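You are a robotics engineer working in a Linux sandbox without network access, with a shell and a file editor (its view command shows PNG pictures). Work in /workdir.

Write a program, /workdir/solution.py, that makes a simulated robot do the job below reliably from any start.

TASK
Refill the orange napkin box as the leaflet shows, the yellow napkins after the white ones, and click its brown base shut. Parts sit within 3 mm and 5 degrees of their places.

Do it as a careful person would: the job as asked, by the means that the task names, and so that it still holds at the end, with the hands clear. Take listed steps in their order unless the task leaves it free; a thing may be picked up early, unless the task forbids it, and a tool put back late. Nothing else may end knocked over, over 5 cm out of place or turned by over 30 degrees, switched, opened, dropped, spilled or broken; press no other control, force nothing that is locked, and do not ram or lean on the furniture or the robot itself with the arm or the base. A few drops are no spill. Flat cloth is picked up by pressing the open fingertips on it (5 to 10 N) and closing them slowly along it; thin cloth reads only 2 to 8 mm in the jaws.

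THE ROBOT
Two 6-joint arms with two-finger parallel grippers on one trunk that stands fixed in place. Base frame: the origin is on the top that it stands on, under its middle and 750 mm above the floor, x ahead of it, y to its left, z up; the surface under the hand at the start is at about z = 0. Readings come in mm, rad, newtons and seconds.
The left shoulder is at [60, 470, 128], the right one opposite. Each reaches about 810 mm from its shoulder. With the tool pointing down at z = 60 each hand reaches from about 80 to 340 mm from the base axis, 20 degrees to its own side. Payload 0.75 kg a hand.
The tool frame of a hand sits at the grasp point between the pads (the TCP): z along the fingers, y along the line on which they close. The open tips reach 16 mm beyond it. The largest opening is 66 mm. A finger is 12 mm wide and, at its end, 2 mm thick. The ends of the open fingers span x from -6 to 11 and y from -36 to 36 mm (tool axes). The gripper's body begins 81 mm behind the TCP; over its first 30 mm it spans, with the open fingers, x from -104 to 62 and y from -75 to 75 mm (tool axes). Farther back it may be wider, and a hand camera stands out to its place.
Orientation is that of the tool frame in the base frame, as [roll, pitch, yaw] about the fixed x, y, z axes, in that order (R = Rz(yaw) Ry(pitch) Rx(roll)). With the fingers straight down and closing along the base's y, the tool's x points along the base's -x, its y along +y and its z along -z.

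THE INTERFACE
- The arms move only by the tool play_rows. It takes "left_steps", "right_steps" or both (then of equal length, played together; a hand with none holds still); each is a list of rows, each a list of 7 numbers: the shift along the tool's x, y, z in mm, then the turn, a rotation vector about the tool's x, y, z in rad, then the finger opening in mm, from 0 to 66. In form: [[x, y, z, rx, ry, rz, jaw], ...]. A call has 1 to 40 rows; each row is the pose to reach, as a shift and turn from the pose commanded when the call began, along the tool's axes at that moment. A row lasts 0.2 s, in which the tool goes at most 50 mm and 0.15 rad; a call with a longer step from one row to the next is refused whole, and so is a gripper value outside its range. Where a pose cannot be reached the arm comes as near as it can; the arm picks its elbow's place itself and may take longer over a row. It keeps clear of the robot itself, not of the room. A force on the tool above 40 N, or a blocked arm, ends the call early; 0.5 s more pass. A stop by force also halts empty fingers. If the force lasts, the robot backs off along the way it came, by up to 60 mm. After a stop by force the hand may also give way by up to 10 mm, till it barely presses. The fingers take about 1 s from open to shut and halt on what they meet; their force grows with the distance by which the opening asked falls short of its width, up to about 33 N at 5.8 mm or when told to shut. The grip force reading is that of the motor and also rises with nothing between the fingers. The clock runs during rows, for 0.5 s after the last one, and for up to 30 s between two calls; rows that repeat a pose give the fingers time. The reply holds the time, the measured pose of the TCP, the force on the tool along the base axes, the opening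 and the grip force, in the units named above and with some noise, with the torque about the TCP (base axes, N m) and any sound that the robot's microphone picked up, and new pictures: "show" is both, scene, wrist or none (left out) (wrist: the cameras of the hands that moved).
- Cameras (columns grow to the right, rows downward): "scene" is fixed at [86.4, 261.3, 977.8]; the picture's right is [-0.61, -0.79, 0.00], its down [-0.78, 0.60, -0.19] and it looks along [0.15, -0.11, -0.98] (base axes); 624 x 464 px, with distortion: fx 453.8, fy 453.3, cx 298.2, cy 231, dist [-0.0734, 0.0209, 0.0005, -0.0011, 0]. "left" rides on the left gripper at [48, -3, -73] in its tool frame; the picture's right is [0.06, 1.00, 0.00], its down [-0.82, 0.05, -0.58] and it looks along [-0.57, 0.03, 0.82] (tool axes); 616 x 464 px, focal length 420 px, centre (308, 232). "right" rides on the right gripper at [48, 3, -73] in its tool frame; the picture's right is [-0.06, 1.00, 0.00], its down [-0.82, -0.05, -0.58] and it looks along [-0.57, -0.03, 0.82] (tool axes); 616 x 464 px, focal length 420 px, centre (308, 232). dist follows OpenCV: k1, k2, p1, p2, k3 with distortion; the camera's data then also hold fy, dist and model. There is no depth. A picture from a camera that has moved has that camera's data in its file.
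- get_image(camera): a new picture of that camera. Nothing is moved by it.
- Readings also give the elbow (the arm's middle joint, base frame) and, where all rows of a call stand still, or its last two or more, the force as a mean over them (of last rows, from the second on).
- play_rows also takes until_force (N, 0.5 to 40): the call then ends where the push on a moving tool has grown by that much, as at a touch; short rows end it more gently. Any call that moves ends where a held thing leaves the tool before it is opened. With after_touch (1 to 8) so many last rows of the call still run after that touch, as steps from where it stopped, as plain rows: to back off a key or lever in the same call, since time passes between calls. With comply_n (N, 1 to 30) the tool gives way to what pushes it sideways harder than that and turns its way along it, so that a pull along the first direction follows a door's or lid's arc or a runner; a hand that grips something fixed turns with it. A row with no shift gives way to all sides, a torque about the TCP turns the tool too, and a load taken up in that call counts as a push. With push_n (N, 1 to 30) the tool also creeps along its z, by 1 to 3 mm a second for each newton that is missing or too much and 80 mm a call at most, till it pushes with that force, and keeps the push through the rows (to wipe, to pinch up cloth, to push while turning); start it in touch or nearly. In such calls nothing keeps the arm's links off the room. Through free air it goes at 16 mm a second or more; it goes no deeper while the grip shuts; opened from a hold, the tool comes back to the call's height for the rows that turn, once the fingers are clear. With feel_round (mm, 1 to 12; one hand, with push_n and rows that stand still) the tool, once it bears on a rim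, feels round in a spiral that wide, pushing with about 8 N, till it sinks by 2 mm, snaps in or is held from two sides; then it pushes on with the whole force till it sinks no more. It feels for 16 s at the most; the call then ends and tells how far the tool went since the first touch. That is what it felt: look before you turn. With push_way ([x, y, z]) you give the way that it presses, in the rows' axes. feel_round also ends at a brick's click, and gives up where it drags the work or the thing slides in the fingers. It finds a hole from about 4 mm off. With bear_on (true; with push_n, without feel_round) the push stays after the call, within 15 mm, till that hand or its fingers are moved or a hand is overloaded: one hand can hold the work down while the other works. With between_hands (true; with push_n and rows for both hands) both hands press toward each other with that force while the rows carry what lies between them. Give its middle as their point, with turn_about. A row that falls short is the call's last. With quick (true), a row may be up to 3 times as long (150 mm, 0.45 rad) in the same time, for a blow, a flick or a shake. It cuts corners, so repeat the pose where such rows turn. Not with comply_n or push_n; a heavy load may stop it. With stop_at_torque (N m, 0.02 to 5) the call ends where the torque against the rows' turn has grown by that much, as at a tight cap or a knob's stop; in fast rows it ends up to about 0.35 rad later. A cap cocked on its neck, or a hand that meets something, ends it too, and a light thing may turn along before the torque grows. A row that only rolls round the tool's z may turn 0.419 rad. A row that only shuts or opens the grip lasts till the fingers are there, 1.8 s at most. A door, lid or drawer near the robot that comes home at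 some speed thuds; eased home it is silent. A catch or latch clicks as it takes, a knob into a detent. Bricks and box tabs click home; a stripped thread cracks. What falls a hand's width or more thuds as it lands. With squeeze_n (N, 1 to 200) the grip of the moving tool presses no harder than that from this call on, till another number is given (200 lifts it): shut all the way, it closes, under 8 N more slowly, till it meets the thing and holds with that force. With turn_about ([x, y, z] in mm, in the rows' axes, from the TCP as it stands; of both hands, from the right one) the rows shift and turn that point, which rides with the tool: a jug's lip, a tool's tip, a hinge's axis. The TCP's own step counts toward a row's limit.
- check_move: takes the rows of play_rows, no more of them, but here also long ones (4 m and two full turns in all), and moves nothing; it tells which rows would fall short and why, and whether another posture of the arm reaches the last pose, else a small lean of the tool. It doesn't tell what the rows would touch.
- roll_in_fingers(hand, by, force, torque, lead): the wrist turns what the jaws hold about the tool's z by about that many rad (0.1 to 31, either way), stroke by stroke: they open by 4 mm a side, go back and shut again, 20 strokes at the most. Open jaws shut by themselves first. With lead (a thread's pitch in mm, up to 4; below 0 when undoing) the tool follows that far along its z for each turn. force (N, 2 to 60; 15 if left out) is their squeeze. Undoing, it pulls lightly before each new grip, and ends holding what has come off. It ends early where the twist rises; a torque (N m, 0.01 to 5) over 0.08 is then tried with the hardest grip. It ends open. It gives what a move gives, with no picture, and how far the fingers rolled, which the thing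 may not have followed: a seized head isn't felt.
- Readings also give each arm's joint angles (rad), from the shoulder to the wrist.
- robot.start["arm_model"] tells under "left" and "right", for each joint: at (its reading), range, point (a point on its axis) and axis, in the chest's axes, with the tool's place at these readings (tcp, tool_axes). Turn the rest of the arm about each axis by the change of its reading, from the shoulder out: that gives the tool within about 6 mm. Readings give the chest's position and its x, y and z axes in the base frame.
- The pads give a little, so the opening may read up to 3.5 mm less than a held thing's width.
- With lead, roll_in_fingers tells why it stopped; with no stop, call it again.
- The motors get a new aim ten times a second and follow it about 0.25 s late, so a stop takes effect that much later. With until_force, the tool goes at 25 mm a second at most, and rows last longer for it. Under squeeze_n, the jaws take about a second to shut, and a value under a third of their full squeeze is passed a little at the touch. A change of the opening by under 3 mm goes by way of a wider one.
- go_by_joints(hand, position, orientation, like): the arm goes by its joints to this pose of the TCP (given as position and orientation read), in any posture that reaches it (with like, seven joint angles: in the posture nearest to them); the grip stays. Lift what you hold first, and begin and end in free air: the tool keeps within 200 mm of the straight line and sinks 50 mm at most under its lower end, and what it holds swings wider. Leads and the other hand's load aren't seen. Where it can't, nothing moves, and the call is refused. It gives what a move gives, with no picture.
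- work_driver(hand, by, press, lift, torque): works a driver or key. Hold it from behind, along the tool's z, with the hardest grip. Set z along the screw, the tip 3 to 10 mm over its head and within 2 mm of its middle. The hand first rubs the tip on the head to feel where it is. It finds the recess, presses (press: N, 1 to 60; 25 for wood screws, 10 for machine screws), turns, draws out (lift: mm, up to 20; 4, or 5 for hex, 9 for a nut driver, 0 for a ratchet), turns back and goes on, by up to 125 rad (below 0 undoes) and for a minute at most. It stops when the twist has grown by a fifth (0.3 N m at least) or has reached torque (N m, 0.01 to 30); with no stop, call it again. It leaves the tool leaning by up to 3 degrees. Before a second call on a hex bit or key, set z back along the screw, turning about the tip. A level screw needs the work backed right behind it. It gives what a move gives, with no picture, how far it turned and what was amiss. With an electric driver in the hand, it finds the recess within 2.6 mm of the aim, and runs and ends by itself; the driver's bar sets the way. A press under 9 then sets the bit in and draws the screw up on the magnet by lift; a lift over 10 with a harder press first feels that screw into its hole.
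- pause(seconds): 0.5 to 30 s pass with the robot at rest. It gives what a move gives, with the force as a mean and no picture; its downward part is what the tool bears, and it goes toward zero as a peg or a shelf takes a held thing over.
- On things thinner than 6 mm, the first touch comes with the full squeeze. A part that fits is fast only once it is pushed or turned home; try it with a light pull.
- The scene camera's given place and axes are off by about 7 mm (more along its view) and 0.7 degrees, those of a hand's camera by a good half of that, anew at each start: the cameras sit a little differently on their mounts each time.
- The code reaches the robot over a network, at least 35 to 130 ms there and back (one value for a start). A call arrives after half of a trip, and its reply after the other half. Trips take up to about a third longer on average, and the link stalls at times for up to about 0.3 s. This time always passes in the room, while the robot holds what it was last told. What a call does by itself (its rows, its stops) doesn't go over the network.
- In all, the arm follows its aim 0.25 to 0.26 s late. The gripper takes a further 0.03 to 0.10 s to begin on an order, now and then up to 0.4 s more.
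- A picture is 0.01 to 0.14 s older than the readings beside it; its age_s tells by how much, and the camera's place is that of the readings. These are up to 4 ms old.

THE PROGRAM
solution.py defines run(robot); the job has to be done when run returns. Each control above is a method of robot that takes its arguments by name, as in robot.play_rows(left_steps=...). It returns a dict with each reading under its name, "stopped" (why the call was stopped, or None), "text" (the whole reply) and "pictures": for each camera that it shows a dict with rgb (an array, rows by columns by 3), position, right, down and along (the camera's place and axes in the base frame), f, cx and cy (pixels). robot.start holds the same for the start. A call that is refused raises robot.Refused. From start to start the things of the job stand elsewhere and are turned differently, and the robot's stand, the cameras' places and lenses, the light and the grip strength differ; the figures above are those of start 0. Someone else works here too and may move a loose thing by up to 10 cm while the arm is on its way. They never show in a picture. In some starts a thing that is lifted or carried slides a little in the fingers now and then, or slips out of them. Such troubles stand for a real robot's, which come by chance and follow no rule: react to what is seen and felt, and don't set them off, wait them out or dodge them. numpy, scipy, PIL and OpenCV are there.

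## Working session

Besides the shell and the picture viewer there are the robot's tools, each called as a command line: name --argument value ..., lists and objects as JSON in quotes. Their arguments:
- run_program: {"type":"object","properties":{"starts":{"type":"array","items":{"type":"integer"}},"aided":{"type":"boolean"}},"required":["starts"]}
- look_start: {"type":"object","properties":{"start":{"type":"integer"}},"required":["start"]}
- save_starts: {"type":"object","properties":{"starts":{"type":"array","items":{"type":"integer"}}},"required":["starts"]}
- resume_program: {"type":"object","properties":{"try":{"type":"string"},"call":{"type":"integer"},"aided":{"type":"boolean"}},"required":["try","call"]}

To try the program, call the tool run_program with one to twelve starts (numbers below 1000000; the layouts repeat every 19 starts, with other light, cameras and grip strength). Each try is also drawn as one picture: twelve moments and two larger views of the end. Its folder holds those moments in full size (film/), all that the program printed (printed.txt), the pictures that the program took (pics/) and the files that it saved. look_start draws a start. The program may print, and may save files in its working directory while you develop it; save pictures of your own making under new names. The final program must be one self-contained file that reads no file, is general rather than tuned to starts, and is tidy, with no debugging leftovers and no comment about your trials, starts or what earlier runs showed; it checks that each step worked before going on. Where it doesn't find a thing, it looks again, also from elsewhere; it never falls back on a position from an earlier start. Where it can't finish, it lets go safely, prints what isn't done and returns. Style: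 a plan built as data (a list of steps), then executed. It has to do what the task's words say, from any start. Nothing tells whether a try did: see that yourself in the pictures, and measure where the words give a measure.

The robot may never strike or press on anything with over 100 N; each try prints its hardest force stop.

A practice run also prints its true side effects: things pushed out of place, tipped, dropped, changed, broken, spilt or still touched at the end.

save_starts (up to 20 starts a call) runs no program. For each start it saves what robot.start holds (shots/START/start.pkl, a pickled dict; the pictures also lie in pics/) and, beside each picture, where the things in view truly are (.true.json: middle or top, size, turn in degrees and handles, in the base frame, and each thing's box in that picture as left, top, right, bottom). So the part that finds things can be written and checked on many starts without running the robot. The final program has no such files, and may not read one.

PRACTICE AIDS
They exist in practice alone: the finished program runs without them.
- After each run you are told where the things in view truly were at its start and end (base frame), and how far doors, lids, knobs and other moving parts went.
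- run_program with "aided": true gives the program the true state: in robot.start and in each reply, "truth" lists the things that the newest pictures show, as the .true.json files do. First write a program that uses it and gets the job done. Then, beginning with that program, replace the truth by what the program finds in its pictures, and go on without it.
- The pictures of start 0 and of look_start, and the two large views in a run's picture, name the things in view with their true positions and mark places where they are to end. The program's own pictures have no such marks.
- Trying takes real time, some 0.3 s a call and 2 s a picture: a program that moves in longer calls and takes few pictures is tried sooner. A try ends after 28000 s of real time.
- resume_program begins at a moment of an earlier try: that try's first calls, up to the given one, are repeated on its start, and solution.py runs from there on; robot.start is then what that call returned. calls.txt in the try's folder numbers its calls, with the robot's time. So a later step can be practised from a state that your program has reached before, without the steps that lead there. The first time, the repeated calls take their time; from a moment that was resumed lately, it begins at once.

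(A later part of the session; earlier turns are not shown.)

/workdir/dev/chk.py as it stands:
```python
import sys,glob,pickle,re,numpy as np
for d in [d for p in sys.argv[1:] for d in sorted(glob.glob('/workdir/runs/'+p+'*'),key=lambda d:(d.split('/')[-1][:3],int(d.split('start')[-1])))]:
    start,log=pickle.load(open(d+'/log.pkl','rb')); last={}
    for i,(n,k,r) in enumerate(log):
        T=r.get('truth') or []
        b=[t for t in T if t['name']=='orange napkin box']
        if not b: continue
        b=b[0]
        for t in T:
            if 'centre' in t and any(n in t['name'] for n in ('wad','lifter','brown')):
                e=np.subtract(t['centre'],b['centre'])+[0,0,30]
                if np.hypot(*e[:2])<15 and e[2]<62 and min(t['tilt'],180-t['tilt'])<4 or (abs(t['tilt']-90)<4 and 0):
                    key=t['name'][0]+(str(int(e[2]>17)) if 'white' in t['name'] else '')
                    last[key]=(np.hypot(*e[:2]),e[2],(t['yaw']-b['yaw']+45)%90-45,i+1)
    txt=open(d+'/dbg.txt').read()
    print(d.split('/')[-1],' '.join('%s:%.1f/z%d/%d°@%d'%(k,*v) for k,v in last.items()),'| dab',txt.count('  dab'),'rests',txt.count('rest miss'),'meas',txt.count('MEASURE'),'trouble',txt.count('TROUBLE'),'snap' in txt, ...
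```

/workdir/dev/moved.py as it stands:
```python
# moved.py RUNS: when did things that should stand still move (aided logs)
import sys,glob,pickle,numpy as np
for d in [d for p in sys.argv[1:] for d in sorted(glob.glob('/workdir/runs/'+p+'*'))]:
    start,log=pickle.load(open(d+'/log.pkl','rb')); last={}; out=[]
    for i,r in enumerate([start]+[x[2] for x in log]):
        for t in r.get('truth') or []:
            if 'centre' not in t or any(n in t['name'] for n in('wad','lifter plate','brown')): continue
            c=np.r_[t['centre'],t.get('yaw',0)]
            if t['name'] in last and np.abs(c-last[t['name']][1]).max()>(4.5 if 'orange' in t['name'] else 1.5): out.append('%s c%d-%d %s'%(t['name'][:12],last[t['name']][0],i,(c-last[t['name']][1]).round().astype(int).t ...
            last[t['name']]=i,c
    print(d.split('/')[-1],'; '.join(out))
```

```bash
cd /workdir && cat src/50_job.py
```

```text
# ---------------------------------------------------------------- the job

# The room that the right hand needs for its touches and that the left one may be in, in the box's frame.
TOUCH_SPACE = np.array([[x, y, z] for x in (-190, -90, 0) for y in (-110, 0, 110) for z in (100, 200, 300)])


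class Job:
    """What is known of the scene, and the skills that all the steps share."""

    def __init__(self, robot):
        self.robot = robot
        self.left, self.right = Arm(robot, 'left'), Arm(robot, 'right')
        self.left.partner, self.right.partner = self.right, self.left
        self.room = self.box = None
        self.grip = None        # the left tool in the carried part's frame, as planned
        self.held = None        # the carried part in the left tool's frame, as seen
        self.way_back = None    # how to put the carried part down where it was
        self.setbacks = 0       # in the current step; each one changes the side from which the box is watched

    def holding(self, part):
        return self.left.jaw == 0 and abs(self.left.width - part.width) < 4.5

    # ------------------------------------------------------------ looking

    def look_at(self, arm, target, elevation=55 * DEG):
        """Bring the open hand to where its camera has a point in view."""
        azimuth = np.arctan2(*(target - arm.chain.point[0])[1::-1])
        self.room.go(arm, [(looking(target, azimuth + a * DEG, elevation - e * DEG, 300), abs(a) / 100 + e / 25)
                           for e in (0, 15) for a in (0, 30, -30)])
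        if arm.jaw not in (0, 66):
            arm.grip(66)

    def park(self, arm):
        """Move a hand out of the other's way and out of the scene camera's view of the work."""
        side = np.sign(arm.chain.point[0, 1])
        self.room.go(arm, [(looking(np.array([380, 430 * side, 60]), 0, 55 * DEG, 330), 0)])

    def from_above(self, shape, z, picture=None):
        """The pose of a level thing as the scene camera has it, roughly."""
        picture = picture or self.robot.get_image(camera='scene')['pictures']['scene']
        return levelled(hunt(View(picture), shape, np.array([280, 50, z]), (200, 360), [99, 99, 3, .01, .01, .2]).T)

    def sight(self, arm, shape, T, yaw_doubt=1.0):
        """Find a level thing near pose T with a hand's camera, and correct that arm's joint offsets by it."""
        view = arm.view()
        fit = find_near(view, shape, T)
        if shape is BOX and fit.share < .65:
            covered = find_near(view, COVERED_BOX, T)
            dbg('covered', covered.share, covered.count, d6(gap(covered.T, T)))  #D
            if covered.merit > max(fit.merit + .1, .5):
                return levelled(squared_to(covered.T, yaw_of(T)))
        dbg('sight', arm.hand, fit.share, fit.count, d6(gap(fit.T, T)))  #D
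        if fit.merit < .42:
            return None
        seen = squared_to(fit.T, yaw_of(T))
        if shape is LIFTER:
            return seen
        moved = np.linalg.norm(gap(seen, T)[:3]) > 45 or abs(gap(seen, T)[5]) > 10 * DEG
        return levelled(arm.learn_turn(seen, levelled(T), [.3 * DEG, .3 * DEG, 1.0 if moved else yaw_doubt]))

    def search(self, arm, shape, T, name, yaw_doubt=1.0):
        """Look for a thing where it should be, then where the scene camera suggests, then round about."""
        for aside in ((0, 0), None, (-70, 70), (70, 70), (70, -70), (-70, -70)):
            if aside is None:
                self.park(self.right)
                self.park(self.left)
            spot = self.from_above(shape, T[2, 3]) if aside is None else shift(*aside) @ T
            self.look_at(arm, spot[:3, 3] + 20 * Z)
            found = self.sight(arm, shape, spot, yaw_doubt if aside == (0, 0) else 1.0)
            if found is not None:
                return found
        raise Trouble(f'the {name} is not to be seen')

    def survey(self):
        picture = None if self.setbacks else self.robot.start['pictures']['scene']
        box, base = self.from_above(BOX, 0, picture), squared_to(self.from_above(BASE, PEDESTAL, picture), np.pi / 2)
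        self.room = Room(shift(z=-base[2, 3]) @ base)
        for arm in (self.left, self.right):
            arm.rest()
        self.box = self.search(self.right, BOX, box, 'orange box', .8 * DEG)
        base = squared_to(self.search(self.left, BASE, base, 'brown base', .8 * DEG), np.pi / 2)
        self.room.board = shift(z=-PEDESTAL) @ base
        dbg('offsets', self.left.chain.offsets / DEG, self.right.chain.offsets / DEG)  #D

    def posts(self, box):
        """Poses across the box from the left hand that suit the right camera and fingers, and how much worse each is."""
        liked = (0, 20, -20)[self.setbacks % 3]
        return [(looking(place(box, RIM * Z), yaw_of(box) + np.pi + aside * DEG, elevation * DEG, distance),
                 penalty + ((aside - liked) / 28) ** 2)
                for elevation, distance, penalty in ((36, 280, 1), (48, 280, 0), (36, 330, 1.6))
                for aside in range(-60, 61, 20)]

    def post(self, needed=NOTHING):
        """Post the right hand at the box, and make sure that the box still stands there."""
        self.room.go(self.right, self.posts(self.box), needed)
        if self.right.jaw < 66:
            self.right.grip(66)
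        box = self.sight(self.right, BOX, self.box)
        if box is None or np.linalg.norm(gap(box, self.box)[:3] * [1, 1, 0]) > 35 or abs(gap(box, self.box)[5]) > .2:
            raise Trouble('the box is no longer where it was')
        self.box = box

    def watch(self, part):
        """The carried part's pose in the box's frame, as the right camera sees the two."""
        view = self.right.view()
        guess = self.left.tool @ self.held
        hand = hand_blocks(part.width), guess @ self.grip
        box = locate(view, BOX, around(self.box, yaws=(-3, 0, 3)), 50, [15, 15, .2, .003, .003, .1],
                     [(part.shape.solids, guess), hand], tries=2)
        hiding, doubt = near_walls(view, box.T) + [hand], [15, 15, 15, .1, .1, .1]
        fit = locate(view, part.shape, around(guess, (-12, 0, 12), (-4, 0, 4), (-2, 2)), 70, doubt, hiding)
        # Down in the box too little shows to tell the depth, so there the arm's reading gives the height.
        seen, sunk = inv(box.T) @ fit.T, (inv(box.T) @ guess)[2, 3] < RIM - 8
        kept = locate(view, part.shape, [guess], 24, [1.2, 1.2, .1 if sunk else 1.2, .01, .01, .03], hiding)
        if kept.merit > fit.merit - .06 or not part.possible(seen) or (sunk and fit.T[2, 3] < guess[2, 3] + 6):
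            fit = kept
        if fit.share < .45:
            slid = [hand[1] @ TIPS @ spin(Y, a * DEG) @ inv(TIPS) @ inv(self.grip) for a in range(-24, 25, 6)]
            other = locate(view, part.shape, [T for S in slid for T in around(S, (-12, 0, 12))], 70, doubt, hiding, 6)
            fit = other if other.merit > fit.merit and part.possible(inv(box.T) @ other.T) else fit
        dbg('  watch', box.share, box.count, d6(gap(box.T, self.box)), '|', fit.share, fit.count, d6(gap(fit.T, guess)))  #D
        if box.share < .4 or fit.share < .35 or not self.holding(part):
            raise Trouble(f'lost sight of the {part.name} or the box')
        self.box, self.held = box.T, inv(self.left.tool) @ fit.T
        return inv(self.box) @ fit.T

    def measure(self, part):
        """The pose, in the box's frame, of a part that lies in or on the box; None if it is not there."""
        view = self.right.view()
        home = shift(z=part.floor)
        doubt = [15, 15, 2, .01, .01, .1]
        box = locate(view, BOX, around(self.box, yaws=(-3, 0, 3)), 50, doubt, [(part.shape.solids, self.box @ home)]).T
        walls = near_walls(view, box)
        fit = locate(view, part.shape, [box @ home], 12, part.play, walls)
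        if fit.share < .8:
            free = locate(view, part.shape, [box @ T for T in part.askew], 44, [9, 9, 9, .1, .1, .1], walls)
            flat = refine(view, part.shape, free.T, part.play, walls, squared_to(box @ home, yaw_of(free.T)), (3, 2, 2))
            fit = max(fit, flat, key=lambda f: f.merit * part.possible(inv(box) @ f.T))
            if free.merit > fit.merit + .1 and part.possible(inv(box) @ free.T) and not part.flat(inv(box) @ free.T):
                fit = free
        box = refine(view, BOX, box, doubt, [(part.shape.solids, fit.T)], reaches=(4, 3, 2, 2))
        dbg('MEASURE', box.share, fit.share, fit.count, d6(gap(inv(box.T) @ fit.T, home)), 'box moved', d6(gap(box.T, self.box)))  #D
        dbg_truth('wad', 'lifter', 'brown')  #D
        if box.share < .4:
            raise Trouble('the box is no longer where it was')
        self.box = box.T
        seen = squared_to(inv(box.T) @ fit.T, 0)
        return seen if fit.share > .55 and part.possible(seen) else None

    # ------------------------------------------------------------ carrying a part into the box

    def choose(self, part, grips, sources=()):
        """The easiest grip and side of the box. Gives the part's pose at the pick and the postures at both ends."""
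        plans = []
        sides = [(box, min(self.room.rate(self.right, [T])[0] + worse for T, worse in self.posts(box)[:7]))
                 for box in quarters(self.box) if box[1, 0] < .4]
        for grip, penalty in grips:
            picks = [(*self.room.rate(self.left, part.way_out(T @ grip)), T) for T in sources]
            for box, watching in sides:
                cost, last = self.room.rate(self.left, [box @ T @ grip for T in part.way_in])
                cost += penalty + min(watching, 8)
                plans += [(cost + more + .4 * np.abs(last - first).max(), grip, box, source, first, last)
                          for more, first, source in picks or [(0, self.left.q, None)]]
        cost, self.grip, self.box, source, first, last = min(plans, key=lambda plan: plan[0])
        dbg('choose', cost, (first / DEG).round(), (last / DEG).round(), 'side', yaw_of(self.box) / DEG)  #D
        if cost > 25:
            raise Trouble(f'the left arm cannot bring the {part.name} to the box')
        return source, first, last

    def peek(self, part, source, q):
        """A close look at a part, with the hand turned as it will grip."""
        self.room.travel(self.left, part.way_out(source @ self.grip)[0], q, part.clear)
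        return self.left.view()

    def pinch(self, part, approach, lift):
        """Shut the fingers on a part and lift it."""
        self.left.grip(0)
        dbg('width', self.left.width)  #D
        if not self.holding(part):
            self.left.grip(part.gape)
            self.left.move(approach)
            raise Trouble(f'the fingers missed the {part.name}')
        part.touched = True
        self.held, self.way_back = inv(self.grip), (part, self.left.q, self.left.tool, approach, lift)
        self.left.move(*lift)

    def tool_for(self, goal):
        """The left tool's pose that puts the carried part at that pose in the box's frame."""
        return self.box @ goal @ inv(self.held)

    def steer(self, part, goal, within):
        for _ in range(5):
            self.left.settle(self.tool_for(goal))
            miss = gap(self.watch(part), goal)
            dbg('steer miss', d6(miss))  #D
            if np.linalg.norm(miss * [.7, 1, .4, 40, 40, 40]) < within:
                return
        if np.linalg.norm(miss[:2]) > 2.5 * within:
            raise Trouble(f'the {part.name} does not come to rest over the box')

    def lower(self, part, mouth, rest, within):
        """Lower the part into the box; where it arrives off its place, lift it and aim again."""
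        self.steer(part, mouth, 1.8)
        for attempt in range(6):
            self.left.move(self.tool_for(rest), free=False, pace=.5)
            held, seen = self.held, self.watch(part)
            miss = gap(seen, rest)
            dbg('rest miss', d6(miss))  #D
            if miss[2] > 8:
                self.held = held
                self.left.move(self.tool_for(mouth), free=False)
                self.steer(part, mouth, 1.5)
            elif np.linalg.norm(miss[:2] / within) < 1 + .25 * attempt or attempt == 5:
                return seen
            else:
                self.left.move(self.tool_for(shift(z=10) @ rest), free=False, pace=.5)
        raise Trouble(f'the {part.name} does not go down into the box')

    def load(self, part):
        """Bring a part to its place in the box, from wherever an earlier attempt has left it."""
        left = self.left
        if not self.holding(part) and part.touched:
            self.post()
            if self.measure(part) is not None:
                return part.straighten(self)
        if self.holding(part):
            source, first, last = self.choose(part, [(self.grip, 0)])
        else:
            if left.jaw < 66:
                left.grip(66)
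            source, first, last = self.choose(part, part.grips, part.find(self))
        self.post(np.vstack([left.body(last, place(inv(self.grip), part.corners)), left.body(first)]))
        if source is not None:
            part.pick(self, source, first)
        self.room.travel(left, self.tool_for(part.way_in[0]), last, part.clear, place(self.held, part.corners))
        self.watch(part)
        part.insert(self)
        part.straighten(self)

    # ------------------------------------------------------------ the right hand's touches

    def touch(self, start, act):
        """Bring the shut right fingertips over a point of the box, do something there, and go back to watch."""
        right, post = self.right, self.right.tool
        if self.room.crowding(self.left.body(self.left.q), place(self.box, TOUCH_SPACE)):
            self.park(self.left)

        def tips(point):
            return pose(post[:3, :3], place(self.box, point)) @ inv(TIPS)
        above = tips(np.r_[start[:2], RIM + 60])
        right.move(above, jaw=5)
        right.settle(tips(start), 2)
        act(right, tips)
        right.move(pose(post[:3, :3], np.r_[right.tool[:2, 3], above[2, 3]]), free=False)
        right.settle(post, jaw=66)

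    def dab(self, at, by, depth):
        """Drag what lies at a point along by that much, under a light touch."""
        def act(right, tips):
            give = right.chain.tool(right.q)[1][:3] @ right.wind_up()
            lean = shift(*give * depth / -give[2])
            right.move(tips(at), lean @ tips(at), free=False)
            dbg('  dab', by, lean[:3, 3], right.reply['right_contact_force'])  #D
            right.move(lean @ tips(at + by), tips(at + by), tips(at + by + 12 * Z), free=False, pace=.6)
        self.touch(at + 10 * Z, act)

    def shove(self, side, start, end, height):
        """Push inward from one side of the box, between two distances from its middle."""
        def act(right, tips):
            right.move(tips(side * start + height * Z), pace=.5)
            right.move(tips(side * end + height * Z), free=False, pace=.3)
            right.move(tips(side * (end + 8) + (height + 8) * Z), free=False)
        self.touch(side * start + (height + 23) * Z, act)

    def click(self, base):
        """Press the base's middle, harder each time, till it snaps."""
        def act(right, tips):
            right.move(tips((RIM + 1) * Z), free=False, pace=.5)
            for force in (16, 23, 30):
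                right.press(force)
                dbg('  press', force, right.reply['right_contact_force'], d6(gap(right.tool, tips((RIM + 3.5) * Z))))  #D
                if 'snap' in right.heard and force > 20:
                    break
        if self.setbacks:
            self.post()
            base.straighten(self)
        self.touch((RIM + 16) * Z, act)
        seen = self.measure(base)
        if seen is None or not base.home(self, seen, 0) or ('snap' not in self.right.heard and seen[2, 3] > RIM + .5):
            raise Trouble('the base did not snap in')

    # ------------------------------------------------------------ setbacks, and the end

    def rise(self):
        """Lift both hands out of the work; an empty one first draws back along its fingers."""
        for arm in (self.right, self.left):
            arm.rest()
            T = arm.tool
            if T[2, 3] < 150:
                T = T @ shift(z=-25) if arm is self.left and arm.jaw else T
                arm.move(T, shift(z=min(80, 165 - T[2, 3])) @ T, free=False)

    def recover(self):
        self.rise()
        if self.box is not None:
            self.park(self.left)
            self.box = squared_to(self.search(self.right, BOX, levelled(self.box), 'orange box'), yaw_of(self.box))

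    def let_go(self):
        """Put a part that is still in the hand back where it came from."""
        self.rise()
        if self.way_back and self.holding(self.way_back[0]):
            part, q, grasp, approach, lift = self.way_back
            self.room.travel(self.left, lift[-1], q, part.clear, place(self.held, part.corners))
            self.left.move(*lift[-2::-1], grasp, free=False)
            self.left.grip(part.gape)
            self.left.move(approach)
            self.rise()

    def withdraw(self):
        self.park(self.left)
        self.park(self.right)
```

```bash
cd /workdir && cat src/60_parts.py src/70_plan.py
```

```text
# ---------------------------------------------------------------- the parts

def pinches(at, leans, penalty):
    """Grips from the side on a flat part's edge: the tool in the part's frame, and how much worse each is."""
    return [(shift(*at) @ spin(Z, lean * DEG) @ pose(axes(X, side * Y)) @ inv(TIPS), penalty * abs(lean) / 20)
            for lean in leans for side in (1, -1)]


class Part:
    """A square part whose underside is to lie at height `floor` in the box.

    `way_in` are its poses in the box's frame from hovering to letting go, `way_out` gives the tool's poses
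    from the close look to the grasp. `width` is the jaws' reading on it, `gape` their opening beside it,
    `clear` the height at which it travels, and `knob` where it can be shoved: how far out and how high.
    """
    play = [5, 5, .3, .01, .01, .1]     # how far it may be off when it lies flat
    slack = 1.9                         # how far off the middle it is left alone

    def __init__(self, name, shape, floor, half, thick):
        self.name, self.shape, self.floor, self.half, self.thick = name, shape, floor, half, thick
        self.touched = False
        self.corners = list(product((-half, 0, half), (-half, 0, half), (0, thick)))
        self.askew = [shift(z=RIM)] + [T @ shift(INSIDE - 6, 0, floor) @ spin(Y, a * DEG) @ shift(x=-half)
                                       for T in quarters(np.eye(4)) for a in (8, 16, 24, 32)]

    def possible(self, seen):
        """Whether the part can be there without sticking in the box's walls or in what lies below it."""
        sunk = np.array([p for p in place(seen, self.corners) if p[2] < RIM - 8]).reshape(-1, 3)
        return (np.abs(sunk[:, :2]) < INSIDE + 4).all() and (sunk[:, 2] > self.floor + self.corners[0][2] - 5).all()

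    def flat(self, seen):
        return tilt_of(seen) < 3 * DEG and abs(seen[2, 3] - self.floor) < 3

    def offsets(self, job, seen):
        """How far off the box's middle this part lies, and any part that moves with it."""
        return seen[None, :3, 3] * [1, 1, 0]

    def home(self, job, seen, attempt):
        return self.flat(seen) and np.linalg.norm(self.offsets(job, seen), axis=1).max() < self.slack + .15 * attempt

    def nudge(self, job, seen, side, attempt):
        """Bring the part toward the middle, or shove it off the rim on that side."""
        edge, (reach, height) = place(seen, side * self.half), self.knob
        if self.flat(seen):
            self.centre(job, seen, attempt)
        elif edge[2] < RIM - 4:
            job.dab(place(seen, side * 12 + self.thick * Z), -2 * side, 4 + attempt)
        else:
            face = place(seen, side * reach + height * Z)
            job.shove(side, side @ face + 14, side @ (face - edge) + INSIDE + 1 - attempt, max(face[2], RIM + 4))

    def straighten(self, job):
        """Nudge the part till it lies flat in the middle of the box."""
        for attempt in range(6):
            seen = job.measure(self)
            if seen is None:
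                raise Trouble(f'the {self.name} is not in the box')
            if self.home(job, seen, attempt):
                return
            if attempt < 5:
                self.nudge(job, seen, max((X, -X, Y, -Y), key=lambda side: side @ place(seen, -40 * Z)), attempt)
        raise Trouble(f'the {self.name} does not lie flat in the middle of the box')


class Wad(Part):
    """Pinched by its top edge in the rack, stood aslant at the box's far wall and let down on the lower finger."""
    width, gape, clear, knob = 12.7, 36, 130, (WAD_HALF, 5)
    grips = pinches((19 - WAD_HALF, 0, WAD_THICK / 2), (0, 20, -20), .6)

    def __init__(self, tone, layer, below=None):
        # At the box the top face shows, and from aside a flank; in the rack the whole outline does.
        shape = Shape(tone).block(WAD_HALF - .3, 0, WAD_THICK, top=.7, kind=CREASE)
        for side, x in product((Y, -Y), np.linspace(-49, 49, 26)):
            shape.add(side * (WAD_HALF - 1) + [x, 0, .7], X, side, -Z, .7)
        super().__init__(tone + ' wad', shape, FLOOR + layer * WAD_THICK, WAD_HALF, WAD_THICK)
        self.outline = Shape('pale' if tone == 'white' else tone).block(WAD_HALF, 0, WAD_THICK, .7, .7, .7)
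        self.below, self.offset, self.stagger = below, None, None
        slope, from_wall = ((40, 13), (31, 9), (23, 6))[layer]
        self.rest, self.last = shift(z=1.5) @ self.leaning(50, 13), self.leaning(slope, from_wall)
        self.way_in = [shift(z=RIM + 25 - self.floor) @ self.rest, self.rest]

    def leaning(self, slope, from_wall):
        return shift(INSIDE - from_wall, -.35, self.floor) @ spin(Y, slope * DEG) @ shift(x=-WAD_HALF)

    def way_out(self, grasp):
        return [grasp @ shift(55, 0, -108), grasp]

    def find(self, job):
        board = job.room.board
        for aside in (0, -60, 60):
            job.look_at(job.left, place(board, RACK_MIDDLE + [aside, 0, 60]), 65 * DEG)
            slots = [board @ shift(RACK_MIDDLE[0] + x) @ STANDING for x in range(-96, 97, 12)]
            fit = locate(job.left.view(), self.outline, slots, 40, [20, 20, 6, .02, .02, .1], [(RACK, board)], 6)
            dbg('rack', fit.share, fit.count, place(inv(board), place(fit.T, Z * 7)))  #D
            if fit.share > .35:
                slot = level(*place(fit.T, WAD_THICK / 2 * Z)[:2], 0, yaw_of(board))
                return [T @ STANDING for T in quarters(slot)[::2]]
        raise Trouble(f'no {self.name} stands in the rack')

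    def pick(self, job, source, q):
        fit = locate(job.peek(self, source, q), self.outline, around(source, (-8, 0, 8), (-4, 0, 4)), 45,
                     [15, 15, 6, .01, .01, .1], [(RACK, job.room.board)])
        dbg('wad', fit.share, fit.count, d6(gap(fit.T, source)))  #D
        if fit.share < .35:
            raise Trouble(f'the {self.name} is no longer where it was')
        grasp = fit.T @ job.grip
        job.left.settle(shift(z=31) @ grasp, 3, jaw=self.gape)
        job.left.move(grasp)
        job.pinch(self, shift(z=31) @ grasp, [shift(z=120) @ grasp])

    def insert(self, job):
        seen = job.lower(self, shift(z=RIM + 3 - self.floor) @ self.rest, self.rest, [2, .7])
        # The finger stays steeper than the wad, so drawing it out does not drag the wad onto the rim.
        left, back, edge = job.left, -(job.box @ self.rest)[:3, 0], -WAD_HALF * X
        down = place(self.last, edge) - place(seen, edge) + seen[:3, 2] * (40 - self.width) / 2
        T = shift(*job.box[:3, :3] @ (down * [1, 0, 1])) @ left.tool
        left.grip(40)
        left.move(T, pace=.4, free=False)
        left.move(shift(*back * 32) @ T, pace=.5, free=False)
        left.move(shift(*back * 75) @ T)

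    def offsets(self, job, seen):
        """Wads land by the near wall. The second drags the first along, so the first is centred together with it."""
        R = job.box[:3, :3]
        self.offset = R @ seen[:3, 3] * [1, 1, 0]
        if self.floor == FLOOR:
            return self.offset[None] @ R + 2 * X
        if self.stagger is None:
            self.stagger = self.below.offset - self.offset if self.below else np.zeros(3)
        return np.array([self.offset, self.offset + self.stagger]) @ R

    def centre(self, job, seen, attempt):
        off = self.offsets(job, seen).mean(0)
        job.dab(place(seen, self.thick * Z), -off - unit(off) * (.3 + .5 * attempt), 3.5 + .5 * attempt)


class Lifter(Part):
    """Pinched by its ring and set down level."""
    width, gape, clear, knob = 44, 64, 85, (RING, 8)
    grips = [(shift(z=6.5) @ spin(Z, yaw * DEG) @ spin(Y, -lean * DEG) @ pose(axes(-Z, -X)) @ inv(TIPS),
              abs(yaw) / 50 + abs(lean - 25) / 12) for lean in (25, 12, 38, 50) for yaw in (0, 22, -22)]

    def __init__(self):
        super().__init__('lifter plate', LIFTER, FLOOR + 3 * WAD_THICK, 52, 2)
        self.way_in = [shift(z=RIM + 25), shift(z=self.floor + 1)]

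    def way_out(self, grasp):
        return [grasp @ shift(24, 0, -64), grasp]

    def find(self, job):
        return quarters(job.search(job.left, LIFTER, job.room.board @ shift(135, 0, BOARD), self.name))

    def pick(self, job, source, q):
        fit = locate(job.peek(self, source, q), LIFTER, around(source, (-5, 0, 5), (-3, 0, 3)), 50,
                     [15, 15, 6, .05, .05, .1])
        dbg('lifter', fit.share, fit.count, d6(gap(fit.T, source)))  #D
        if fit.share < .4:
            raise Trouble(f'the {self.name} is no longer where it was')
        grasp, board = fit.T @ job.grip, job.room.board
        job.left.settle(shift(z=22) @ grasp, 2.5)
        job.left.move(grasp)
        away = board[:3, 0] * max(0, 145 - place(inv(board), fit.T[:3, 3])[0])      # from under the base
        job.pinch(self, shift(z=22) @ grasp, [shift(*step) @ grasp for step in (8 * Z, away + 8 * Z, away + 70 * Z)])

    def insert(self, job):
        job.lower(self, shift(z=RIM + 7), self.way_in[1], [1.3, 1.3])
        left = job.left
        left.grip(self.gape)
        T, homeward = left.tool, unit((left.chain.point[0] - left.tool[:3, 3]) * [1, 1, 0])
        left.move(shift(z=30) @ T, pace=.6)
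        left.move(shift(*homeward * 80 + 65 * Z) @ T)

    def centre(self, job, seen, attempt):
        """Push the ring from within: a dab would drag the wads along."""
        off = seen[:3, 3] * [1, 1, 0]
        job.shove(unit(off), np.linalg.norm(off), -12 - .6 * attempt, self.floor + 9.5)


class Base(Part):
    """Pinched by an edge, hooked into the box's far corner aslant, let down on the rim and shoved home."""
    width, gape, clear = 11, 66, 90
    slope, depth = 20 * DEG, 13
    grips = pinches((depth - FLANGE, 0, -2.2), (0, 20, -20), 1)
    play = [5, 5, 5, .1, .1, .1]

    def __init__(self):
        super().__init__('brown base', BASE, RIM, FLANGE, 3.5)
        self.way_in = [self.hooked(-4, -3, 30, 4), self.hooked(0, 0, -4, 0), self.hooked(-45, 0, -21, 0)]
        self.corners = [[x, y, -SKIRT_DEPTH] for x, y in product((-SKIRT, 0, SKIRT), repeat=2)]
        self.askew = [shift(z=RIM + 8)] + [T @ shift(z=RIM + 4.5) @ spin(Y, a * DEG)
                                           for T in quarters(np.eye(4)) for a in (4.5, 9)]

    def hooked(self, x, y, z, roll):
        """The base aslant, with its skirt's far left corner that far from the box's inner corner at the rim."""
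        return (shift(INSIDE + x, INSIDE + y, RIM + z) @ spin(X, -roll * DEG) @ spin(Y, self.slope)
                @ shift(-SKIRT, -SKIRT, SKIRT_DEPTH))

    def tipped(self, T):
        """From its pose on the pedestal, the base's pose once the lower finger has tipped it up."""
        return (T @ shift(self.depth - 2 - FLANGE, 0, -SKIRT_DEPTH - 5) @ spin(Y, self.slope)
                @ shift(FLANGE - self.depth, 0, 35.2))

    def way_out(self, grasp):
        return [shift(z=45) @ grasp @ shift(55, 0, -50), grasp]

    def find(self, job):
        return [self.tipped(T) for T in quarters(job.search(job.left, BASE, job.room.board @ shift(z=PEDESTAL), self.name))]

    def pick(self, job, source, q):
        left, lying = job.left, source @ inv(self.tipped(np.eye(4)))
        fit = locate(job.peek(self, source, q), BASE, around(lying, (-8, 0, 8), (-4, 0, 4), (-2, 2)), 70,
                     [20, 20, 10, .05, .05, .1])
        dbg('base', fit.share, fit.count, d6(gap(fit.T, lying)))  #D
        if fit.share < .45:
            raise Trouble(f'the {self.name} is no longer where it was')
        lying = levelled(left.learn_turn(fit.T, lying, [.3 * DEG, .3 * DEG, 1]))
        grasp = self.tipped(lying) @ job.grip
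        approach = shift(*lying[:3, 0] * -28) @ grasp
        left.settle(approach, 2.5)
        left.move(grasp)
        job.pinch(self, approach, [shift(z=70) @ grasp])

    def insert(self, job):
        left = job.left
        job.steer(self, self.hooked(-5, -3, 8, 4), 1.8)
        for goal in ((-5, -3, -4, 4), (-5, 1.5, -4, 4), (-5, 0, -4, 0), (-.5, 0, -4, 0)):
            left.move(job.tool_for(self.hooked(*goal)), free=False)
            miss = gap(job.watch(self), self.hooked(*goal))
            dbg('hook', d6(miss))  #D
        # The skirt catches on the lower finger: draw both back till the finger can sink beside the box.
        left.grip(56)
        T, back = left.tool, -job.box[:3, 0]
        left.move(shift(*back * 19) @ T, pace=.4, free=False)
        # Steeper about that finger, the hand's rail passes over the pedestal.
        finger = shift(*(T @ TIPS)[:3, 3] - 28 * Z)
        T = finger @ spin(job.box[:3, 1], 6 * DEG) @ inv(finger) @ T
        left.move(shift(*back * 19 - 17 * Z) @ T, pace=.4, jaw=62, free=False)
        left.move(shift(*back * 45 - 17 * Z) @ T, pace=.4, free=False)
        left.move(shift(*back * 60 + 60 * Z) @ T)

    def home(self, job, seen, attempt):
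        return np.abs(seen[:2, 3]).max() < 2 and seen[2, 3] < RIM + 3 and tilt_of(seen) < 2 * DEG

    def nudge(self, job, seen, side, attempt):
        """Shove the base from the side where it overhangs, so that its skirt drops into the box."""
        job.shove(side, FLANGE + 14 + max(0, side @ seen[:3, 3]), FLANGE + 5.5 - attempt, RIM + 1)


# ---------------------------------------------------------------- the plan

ATTEMPTS = 4


def make_plan():
    """The steps in the leaflet's order: what each is to achieve, the skill that does it, and on which part."""
    first, base = Wad('white', 0), Base()
    return [
        ('find the orange box and the refill board', Job.survey),
        ('lay the first white wad in the box', Job.load, first),
        ('lay the second white wad in the box', Job.load, Wad('white', 1, below=first)),
        ('lay the yellow wad in the box', Job.load, Wad('yellow', 2)),
        ('lay the lifter plate on the wads', Job.load, Lifter()),
        ('set the brown base on the box', Job.load, base),
        ('click the base shut', Job.click, base),
        ('move the hands clear', Job.withdraw),
    ]


def attempt(job, goal, skill, *parts):
    """Carry out one step, starting afresh from what is seen after each setback."""
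    for job.setbacks in range(ATTEMPTS):
        try:
            if job.setbacks:
                job.recover()
            dbg('STEP', goal)  #D
            skill(job, *parts)
            return True
        except (Trouble, job.robot.Refused) as trouble:
            dbg('TROUBLE', trouble)  #D
            print(f'{goal}: {trouble}')
    return False


def run(robot):
    job, plan = Job(robot), make_plan()
    for done, step in enumerate(plan):
        if not attempt(job, *step):
            try:
                job.let_go()
            except (Trouble, robot.Refused) as trouble:
                print(f'could not clear the hands: {trouble}')
            print('Not done:', '; '.join(step[0] for step in plan[done:]))
            return
    print('The box is refilled and its base is shut.')
```

run_program --starts '[48,41,49,50]' --aided true

```text
start 48: the program ran to its end; ended at 388 s after 215 calls; force stops 0; side effects: none; picture: runs/024_start48/film.png
truly, at the start (base frame, mm): orange napkin box middle [236.0, -81.0, 30.0], turned 66.0 degrees; white napkin wad middle [249.0, 429.0, 61.0], turned -85.0 degrees; white napkin wad middle [252.0, 381.0, 61.0], turned -85.0 degrees; yellow napkin wad middle [255.0, 333.0, 61.0], turned -85.0 degrees; lifter plate middle [217.0, 239.0, 15.0], turned 102.0 degrees; brown snap base middle [267.0, 97.0, 36.0], turned -87.0 degrees; spray bottle middle [540.0, -610.0, 135.0], turned 110.0 degrees; standing paper napkin middle [299.0, -290.0, 90.0], its own corners [[298.0, -258.0, 40.0], [303.0, -322.0, 40.0], [305.0, -332.0, 138.0], [292.0, -248.0, 138.0]], 8% lying open; sponge middle [510.0, -460.0, 16.0]; refill board middle [260.0, 239.0, 19.0], turned -87.0 degrees; open paper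 napkin middle [290.0, -530.0, 1.0], its own corners [[193.0, -418.0, 0.0], [178.0, -627.0, 0.0], [387.0, -642.0, 0.0], [402.0, -433.0, 0.0]], 100% lying open; full napkin box middle [300.0, -290.0, 35.0], turned -82.0 degrees; napkin box base middle [442.0, 426.0, 7.0], turned -87.0 degrees; pepper shaker middle [530.0, -320.0, 44.0], turned -90.0 degrees; boxed napkin stack middle [300.0, -290.0, 22.0]; full napkin box base middle [300.0, -290.0, 7.0], turned -82.0 degrees
truly, at the end (base frame, mm): orange napkin box middle [238.0, -80.0, 30.0], turned 66.0 degrees; lifter plate middle [237.0, -82.0, 51.0], turned 156.0 degrees; brown snap base middle [238.0, -80.0, 58.0], turned -114.0 degrees; standing paper napkin middle [299.0, -290.0, 90.0], its own corners [[298.0, -258.0, 40.0], [303.0, -322.0, 40.0], [305.0, -332.0, 138.0], [292.0, -248.0, 138.0]], 8% lying open; full napkin box middle [300.0, -290.0, 35.0], turned -82.0 degrees; open paper napkin middle [290.0, -530.0, 1.0], its own corners [[193.0, -418.0, 0.0], [178.0, -627.0, 0.0], [387.0, -642.0, 0.0], [402.0, -433.0, 0.0]], 100% lying open; boxed napkin stack middle [300.0, -290.0, 22.0]; full napkin box base middle [300.0, -290.0, 7.0], turned -82.0 degrees; refill board middle [260.0, 239.0, 19.0], turned -87.0 degrees; napkin box base middle [442.0, 426.0, 7.0], turned -87.0 degrees; napkin wrapper middle [238.0, 688.0, 19.0]; sponge middle [510.0, -460.0, 16.0]; spray bottle trigger middle [553.0, -644.0, 225.0], turned to -0.0 degrees (shut 0.0, open 20.0); pepper shaker middle [530.0, -320.0, 44.0], turned -90.0 degrees; spray bottle middle [540.0, -610.0, 135.0], turned 110.0 degrees; salt shaker middle [520.0, -250.0, 44.0], turned -90.0 degrees
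truly, parts that move: spray bottle trigger turns from 0 (shut) to 20 (open) degrees: -0 at the start, -0 to -0 on the way, -0 at the end
The box is refilled and its base is shut.

start 41: the program ran to its end; ended at 352 s after 195 calls; force stops 0; side effects: none; picture: runs/024_start41/film.png
truly, at the start (base frame, mm): orange napkin box middle [221.0, -128.0, 30.0], turned -151.0 degrees; white napkin wad middle [310.0, 405.0, 61.0], turned -90.0 degrees; white napkin wad middle [310.0, 357.0, 61.0], turned -90.0 degrees; yellow napkin wad middle [310.0, 309.0, 61.0], turned -90.0 degrees; lifter plate middle [305.0, 192.0, 15.0], turned -179.0 degrees; brown snap base middle [310.0, 73.0, 36.0], turned -90.0 degrees; refill board middle [310.0, 215.0, 19.0], turned -90.0 degrees; standing paper napkin middle [349.0, -290.0, 90.0], its own corners [[348.0, -258.0, 40.0], [353.0, -322.0, 40.0], [355.0, -332.0, 138.0], [342.0, -248.0, 138.0]], 8% lying open; full napkin box middle [350.0, -290.0, 35.0], turned -82.0 degrees; napkin box leaflet middle [534.0, 53.0, 133.0], turned -92.0 degrees; boxed napkin stack middle [350.0, -290.0, 22.0]; full napkin box base middle [350.0, -290.0, 7.0], turned -82.0 degrees; napkin box base middle [484.0, 462.0, 7.0], turned -103.0 degrees; salt shaker middle [570.0, -250.0, 44.0], turned -90.0 degrees
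truly, at the end (base frame, mm): orange napkin box middle [223.0, -129.0, 30.0], turned -150.0 degrees; lifter plate middle [223.0, -130.0, 51.0], turned 120.0 degrees; brown snap base middle [223.0, -129.0, 58.0], turned -60.0 degrees; standing paper napkin middle [349.0, -290.0, 90.0], its own corners [[348.0, -258.0, 40.0], [353.0, -322.0, 40.0], [355.0, -332.0, 138.0], [342.0, -248.0, 138.0]], 8% lying open; full napkin box middle [350.0, -290.0, 35.0], turned -82.0 degrees; open paper napkin middle [340.0, -530.0, 1.0], its own corners [[243.0, -418.0, 0.0], [228.0, -627.0, 0.0], [437.0, -642.0, 0.0], [452.0, -433.0, 0.0]], 100% lying open; boxed napkin stack middle [350.0, -290.0, 22.0]; full napkin box base middle [350.0, -290.0, 7.0], turned -82.0 degrees; refill board middle [310.0, 215.0, 19.0], turned -90.0 degrees; napkin box base middle [484.0, 462.0, 7.0], turned -103.0 degrees; napkin wrapper middle [288.0, 688.0, 19.0]; napkin stack middle [285.0, 696.0, 17.0]; sponge middle [560.0, -460.0, 16.0]; pepper shaker middle [580.0, -320.0, 44.0], turned -90.0 degrees; spray bottle middle [590.0, -610.0, 135.0], turned 110.0 degrees; salt shaker middle [570.0, -250.0, 44.0], turned -90.0 degrees
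The box is refilled and its base is shut.

start 49: the program ran to its end; ended at 373 s after 197 calls; force stops 0; side effects: none; picture: runs/024_start49/film.png
truly, at the start (base frame, mm): orange napkin box middle [175.0, -116.0, 30.0], turned -84.0 degrees; white napkin wad middle [249.0, 435.0, 61.0], turned -83.0 degrees; white napkin wad middle [253.0, 387.0, 61.0], turned -83.0 degrees; yellow napkin wad middle [257.0, 339.0, 61.0], turned -83.0 degrees; lifter plate middle [193.0, 239.0, 15.0], turned 128.0 degrees; brown snap base middle [275.0, 104.0, 36.0], turned -86.0 degrees; spray bottle middle [540.0, -610.0, 135.0], turned 110.0 degrees; standing paper napkin middle [299.0, -290.0, 90.0], its own corners [[298.0, -258.0, 40.0], [303.0, -322.0, 40.0], [305.0, -332.0, 138.0], [292.0, -248.0, 138.0]], 8% lying open; sponge middle [510.0, -460.0, 16.0]; napkin box base middle [452.0, 376.0, 7.0], turned -86.0 degrees; open paper napkin middle [290.0, -530.0, 1.0], its own corners [[193.0, -418.0, 0.0], [178.0, -627.0, 0.0], [387.0, -642.0, 0.0], [402.0, -433.0, 0.0]], 100% lying open; refill board middle [264.0, 246.0, 19.0], turned -86.0 degrees; full napkin box middle [300.0, -290.0, 35.0], turned -82.0 degrees; pepper shaker middle [530.0, -320.0, 44.0], turned -90.0 degrees; boxed napkin stack middle [300.0, -290.0, 22.0]; full napkin box base middle [300.0, -290.0, 7.0], turned -82.0 degrees
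truly, at the end (base frame, mm): orange napkin box middle [177.0, -115.0, 30.0], turned -83.0 degrees; lifter plate middle [176.0, -115.0, 51.0], turned -173.0 degrees; brown snap base middle [177.0, -115.0, 58.0], turned -83.0 degrees; standing paper napkin middle [299.0, -290.0, 90.0], its own corners [[298.0, -258.0, 40.0], [303.0, -322.0, 40.0], [305.0, -332.0, 138.0], [292.0, -248.0, 138.0]], 8% lying open; full napkin box middle [300.0, -290.0, 35.0], turned -82.0 degrees; open paper napkin middle [290.0, -530.0, 1.0], its own corners [[193.0, -418.0, 0.0], [178.0, -627.0, 0.0], [387.0, -642.0, 0.0], [402.0, -433.0, 0.0]], 100% lying open; boxed napkin stack middle [300.0, -290.0, 22.0]; full napkin box base middle [300.0, -290.0, 7.0], turned -82.0 degrees; refill board middle [264.0, 246.0, 19.0], turned -86.0 degrees; napkin box base middle [452.0, 376.0, 7.0], turned -86.0 degrees; napkin wrapper middle [238.0, 688.0, 19.0]; napkin stack middle [235.0, 696.0, 17.0]; sponge middle [510.0, -460.0, 16.0]; spray bottle trigger middle [553.0, -644.0, 225.0], turned to -0.0 degrees (shut 0.0, open 20.0); pepper shaker middle [530.0, -320.0, 44.0], turned -90.0 degrees; spray bottle middle [540.0, -610.0, 135.0], turned 110.0 degrees
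truly, parts that move: spray bottle trigger turns from 0 (shut) to 20 (open) degrees: -0 at the start, -0 to -0 on the way, -0 at the end
The box is refilled and its base is shut.

start 50: the program ran to its end; ended at 378 s after 205 calls; force stops 0; side effects: none; picture: runs/024_start50/film.png
truly, at the start (base frame, mm): orange napkin box middle [229.0, -112.0, 30.0], turned 59.0 degrees; white napkin wad middle [289.0, 416.0, 61.0], turned -93.0 degrees; white napkin wad middle [285.0, 368.0, 61.0], turned -93.0 degrees; yellow napkin wad middle [280.0, 320.0, 61.0], turned -93.0 degrees; lifter plate middle [213.0, 227.0, 15.0], turned 144.0 degrees; brown snap base middle [259.0, 85.0, 36.0], turned -95.0 degrees; napkin box leaflet middle [500.0, 82.0, 133.0], turned -94.0 degrees; refill board middle [272.0, 226.0, 19.0], turned -95.0 degrees; napkin box base middle [452.0, 424.0, 7.0], turned -91.0 degrees; standing paper napkin middle [299.0, -290.0, 90.0], its own corners [[298.0, -258.0, 40.0], [303.0, -322.0, 40.0], [305.0, -332.0, 138.0], [292.0, -248.0, 138.0]], 8% lying open; full napkin box middle [300.0, -290.0, 35.0], turned -82.0 degrees; boxed napkin stack middle [300.0, -290.0, 22.0]; napkin box middle [609.0, 396.0, 30.0], turned -98.0 degrees; full napkin box base middle [300.0, -290.0, 7.0], turned -82.0 degrees; salt shaker middle [520.0, -250.0, 44.0], turned -90.0 degrees; pepper shaker middle [530.0, -320.0, 44.0], turned -90.0 degrees
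truly, at the end (base frame, mm): orange napkin box middle [230.0, -114.0, 30.0], turned 60.0 degrees; lifter plate middle [230.0, -114.0, 51.0], turned 150.0 degrees; brown snap base middle [230.0, -114.0, 58.0], turned -120.0 degrees; standing paper napkin middle [299.0, -290.0, 90.0], its own corners [[298.0, -258.0, 40.0], [303.0, -322.0, 40.0], [305.0, -332.0, 138.0], [292.0, -248.0, 138.0]], 8% lying open; full napkin box middle [300.0, -290.0, 35.0], turned -82.0 degrees; boxed napkin stack middle [300.0, -290.0, 22.0]; open paper napkin middle [290.0, -530.0, 1.0], its own corners [[193.0, -418.0, 0.0], [178.0, -627.0, 0.0], [387.0, -642.0, 0.0], [402.0, -433.0, 0.0]], 100% lying open; full napkin box base middle [300.0, -290.0, 7.0], turned -82.0 degrees; napkin box base middle [452.0, 424.0, 7.0], turned -91.0 degrees; refill board middle [272.0, 226.0, 19.0], turned -95.0 degrees; napkin wrapper middle [238.0, 688.0, 19.0]; sponge middle [510.0, -460.0, 16.0]; pepper shaker middle [530.0, -320.0, 44.0], turned -90.0 degrees; spray bottle middle [540.0, -610.0, 135.0], turned 110.0 degrees; salt shaker middle [520.0, -250.0, 44.0], turned -90.0 degrees; napkin box middle [609.0, 396.0, 30.0], turned -98.0 degrees
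The box is refilled and its base is shut.
```

```bash
cd /workdir && python3 dev/chk.py 024; python3 dev/moved.py 024; for s in 48 41 49 50; do echo == $s; cat runs/024_start$s/printed.txt; grep -c TROUBLE runs/024_start$s/dbg.txt; done; ls start0 start0/pics
```

```text
024_start41 w0:2.2/z9/0°@194 w1:1.4/z23/0°@194 y:1.4/z37/0°@194 l:1.0/z51/0°@194 b:0.0/z58/0°@194 | dab 2 rests 4 meas 8 trouble 0 True False
024_start48 w0:1.4/z9/0°@215 w1:1.4/z23/1°@215 y:0.0/z37/0°@215 l:2.2/z51/0°@215 b:0.0/z58/0°@215 | dab 4 rests 8 meas 10 trouble 0 True False
024_start49 w0:1.0/z9/0°@197 w1:1.0/z23/0°@197 y:1.0/z37/0°@197 l:1.0/z51/0°@197 b:0.0/z58/0°@197 | dab 3 rests 4 meas 9 trouble 0 True False
024_start50 w0:1.0/z9/0°@205 w1:1.4/z23/0°@205 y:1.4/z37/0°@205 l:0.0/z51/0°@205 b:0.0/z58/0°@205 | dab 3 rests 5 meas 10 trouble 0 True False
024_start41 
024_start48 
024_start49 
024_start50 
== 48
The box is refilled and its base is shut.
0
== 41
The box is refilled and its base is shut.
0
== 49
The box is refilled and its base is shut.
0
== 50
The box is refilled and its base is shut.
0
start0:
pics

start0/pics:
000_left.json
000_left.png
000_right.json
000_right.png
000_scene.json
000_scene.png
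```

View /workdir/runs/024_start48/film.png

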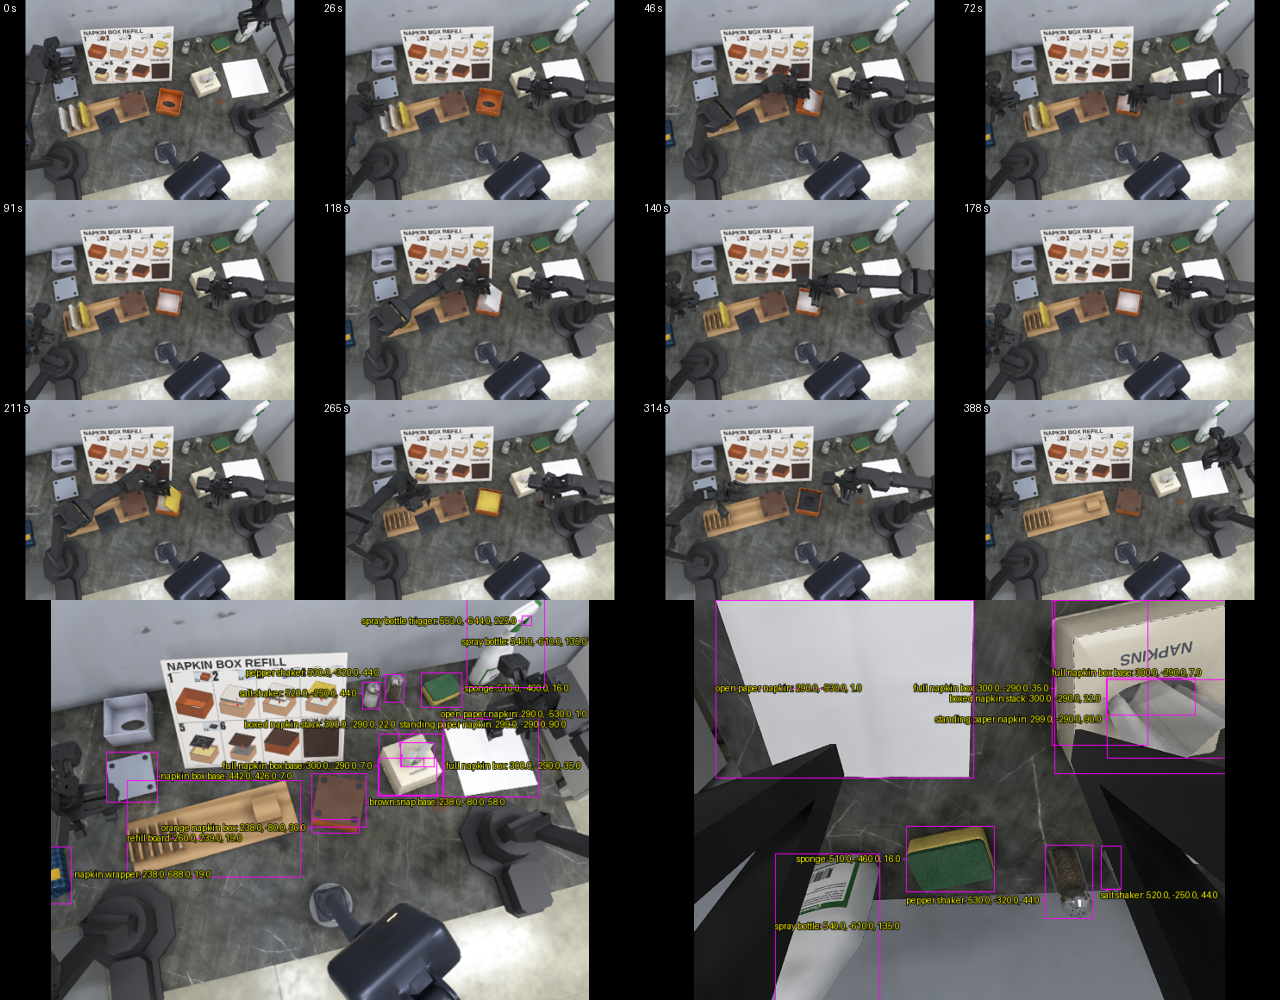

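```bash
cd /workdir && ls v | head -50; ls runs/024_start48 runs/024_start48/film; python3 - <<'E'
import cv2
im=cv2.imread('/workdir/start0/pics/000_scene.png'); print(im.shape)
E
```

```text
a.png
b.png
fits.pkl
fits2.pkl
sheet0.png
sheet12.png
sheet18.png
sheet6.png
tab.txt
runs/024_start48:
calls.txt
dbg.txt
film
film.png
fit_001_c000.jpg
fit_002_c000.jpg
fit_003_c000.jpg
fit_004_c000.jpg
fit_005_c005.jpg
fit_006_c008.jpg
fit_007_c011.jpg
fit_008_c014.jpg
fit_009_c017.jpg
fit_010_c025.jpg
fit_011_c027.jpg
fit_012_c029.jpg
fit_013_c032.jpg
fit_014_c037.jpg
fit_015_c048.jpg
fit_016_c052.jpg
fit_017_c055.jpg
fit_018_c058.jpg
fit_019_c066.jpg
fit_020_c068.jpg
fit_021_c070.jpg
fit_022_c075.jpg
fit_023_c085.jpg
fit_024_c092.jpg
fit_025_c096.jpg
fit_026_c099.jpg
fit_027_c102.jpg
fit_028_c110.jpg
fit_029_c112.jpg
fit_030_c114.jpg
fit_031_c117.jpg
fit_032_c120.jpg
fit_033_c125.jpg
fit_034_c135.jpg
fit_035_c139.jpg
fit_036_c142.jpg
fit_037_c145.jpg
fit_038_c154.jpg
fit_039_c156.jpg
fit_040_c158.jpg
fit_041_c161.jpg
fit_042_c165.jpg
fit_043_c170.jpg
fit_044_c173.jpg
fit_045_c176.jpg
fit_046_c184.jpg
fit_047_c186.jpg
fit_048_c188.jpg
fit_049_c190.jpg
fit_050_c192.jpg
fit_051_c194.jpg
fit_052_c200.jpg
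fit_053_c211.jpg
log.pkl
pics
printed.txt
solution.py

runs/024_start48/film:
00_0s.png
01_26s.png
02_46s.png
03_72s.png
04_91s.png
05_118s.png
06_140s.png
07_178s.png
08_211s.png
09_265s.png
10_314s.png
11_388s.png
(464, 624, 3)
```

```bash
cd /workdir && python3 - <<'E'
import cv2,glob,numpy as np
im=cv2.imread('runs/024_start48/film/11_388s.png'); print(im.shape)
c=im[50:210,115:360]
cv2.imwrite('v/a.png',cv2.resize(c,None,fx=5,fy=5,interpolation=cv2.INTER_CUBIC))
E
```

```text
(400, 640, 3)
```

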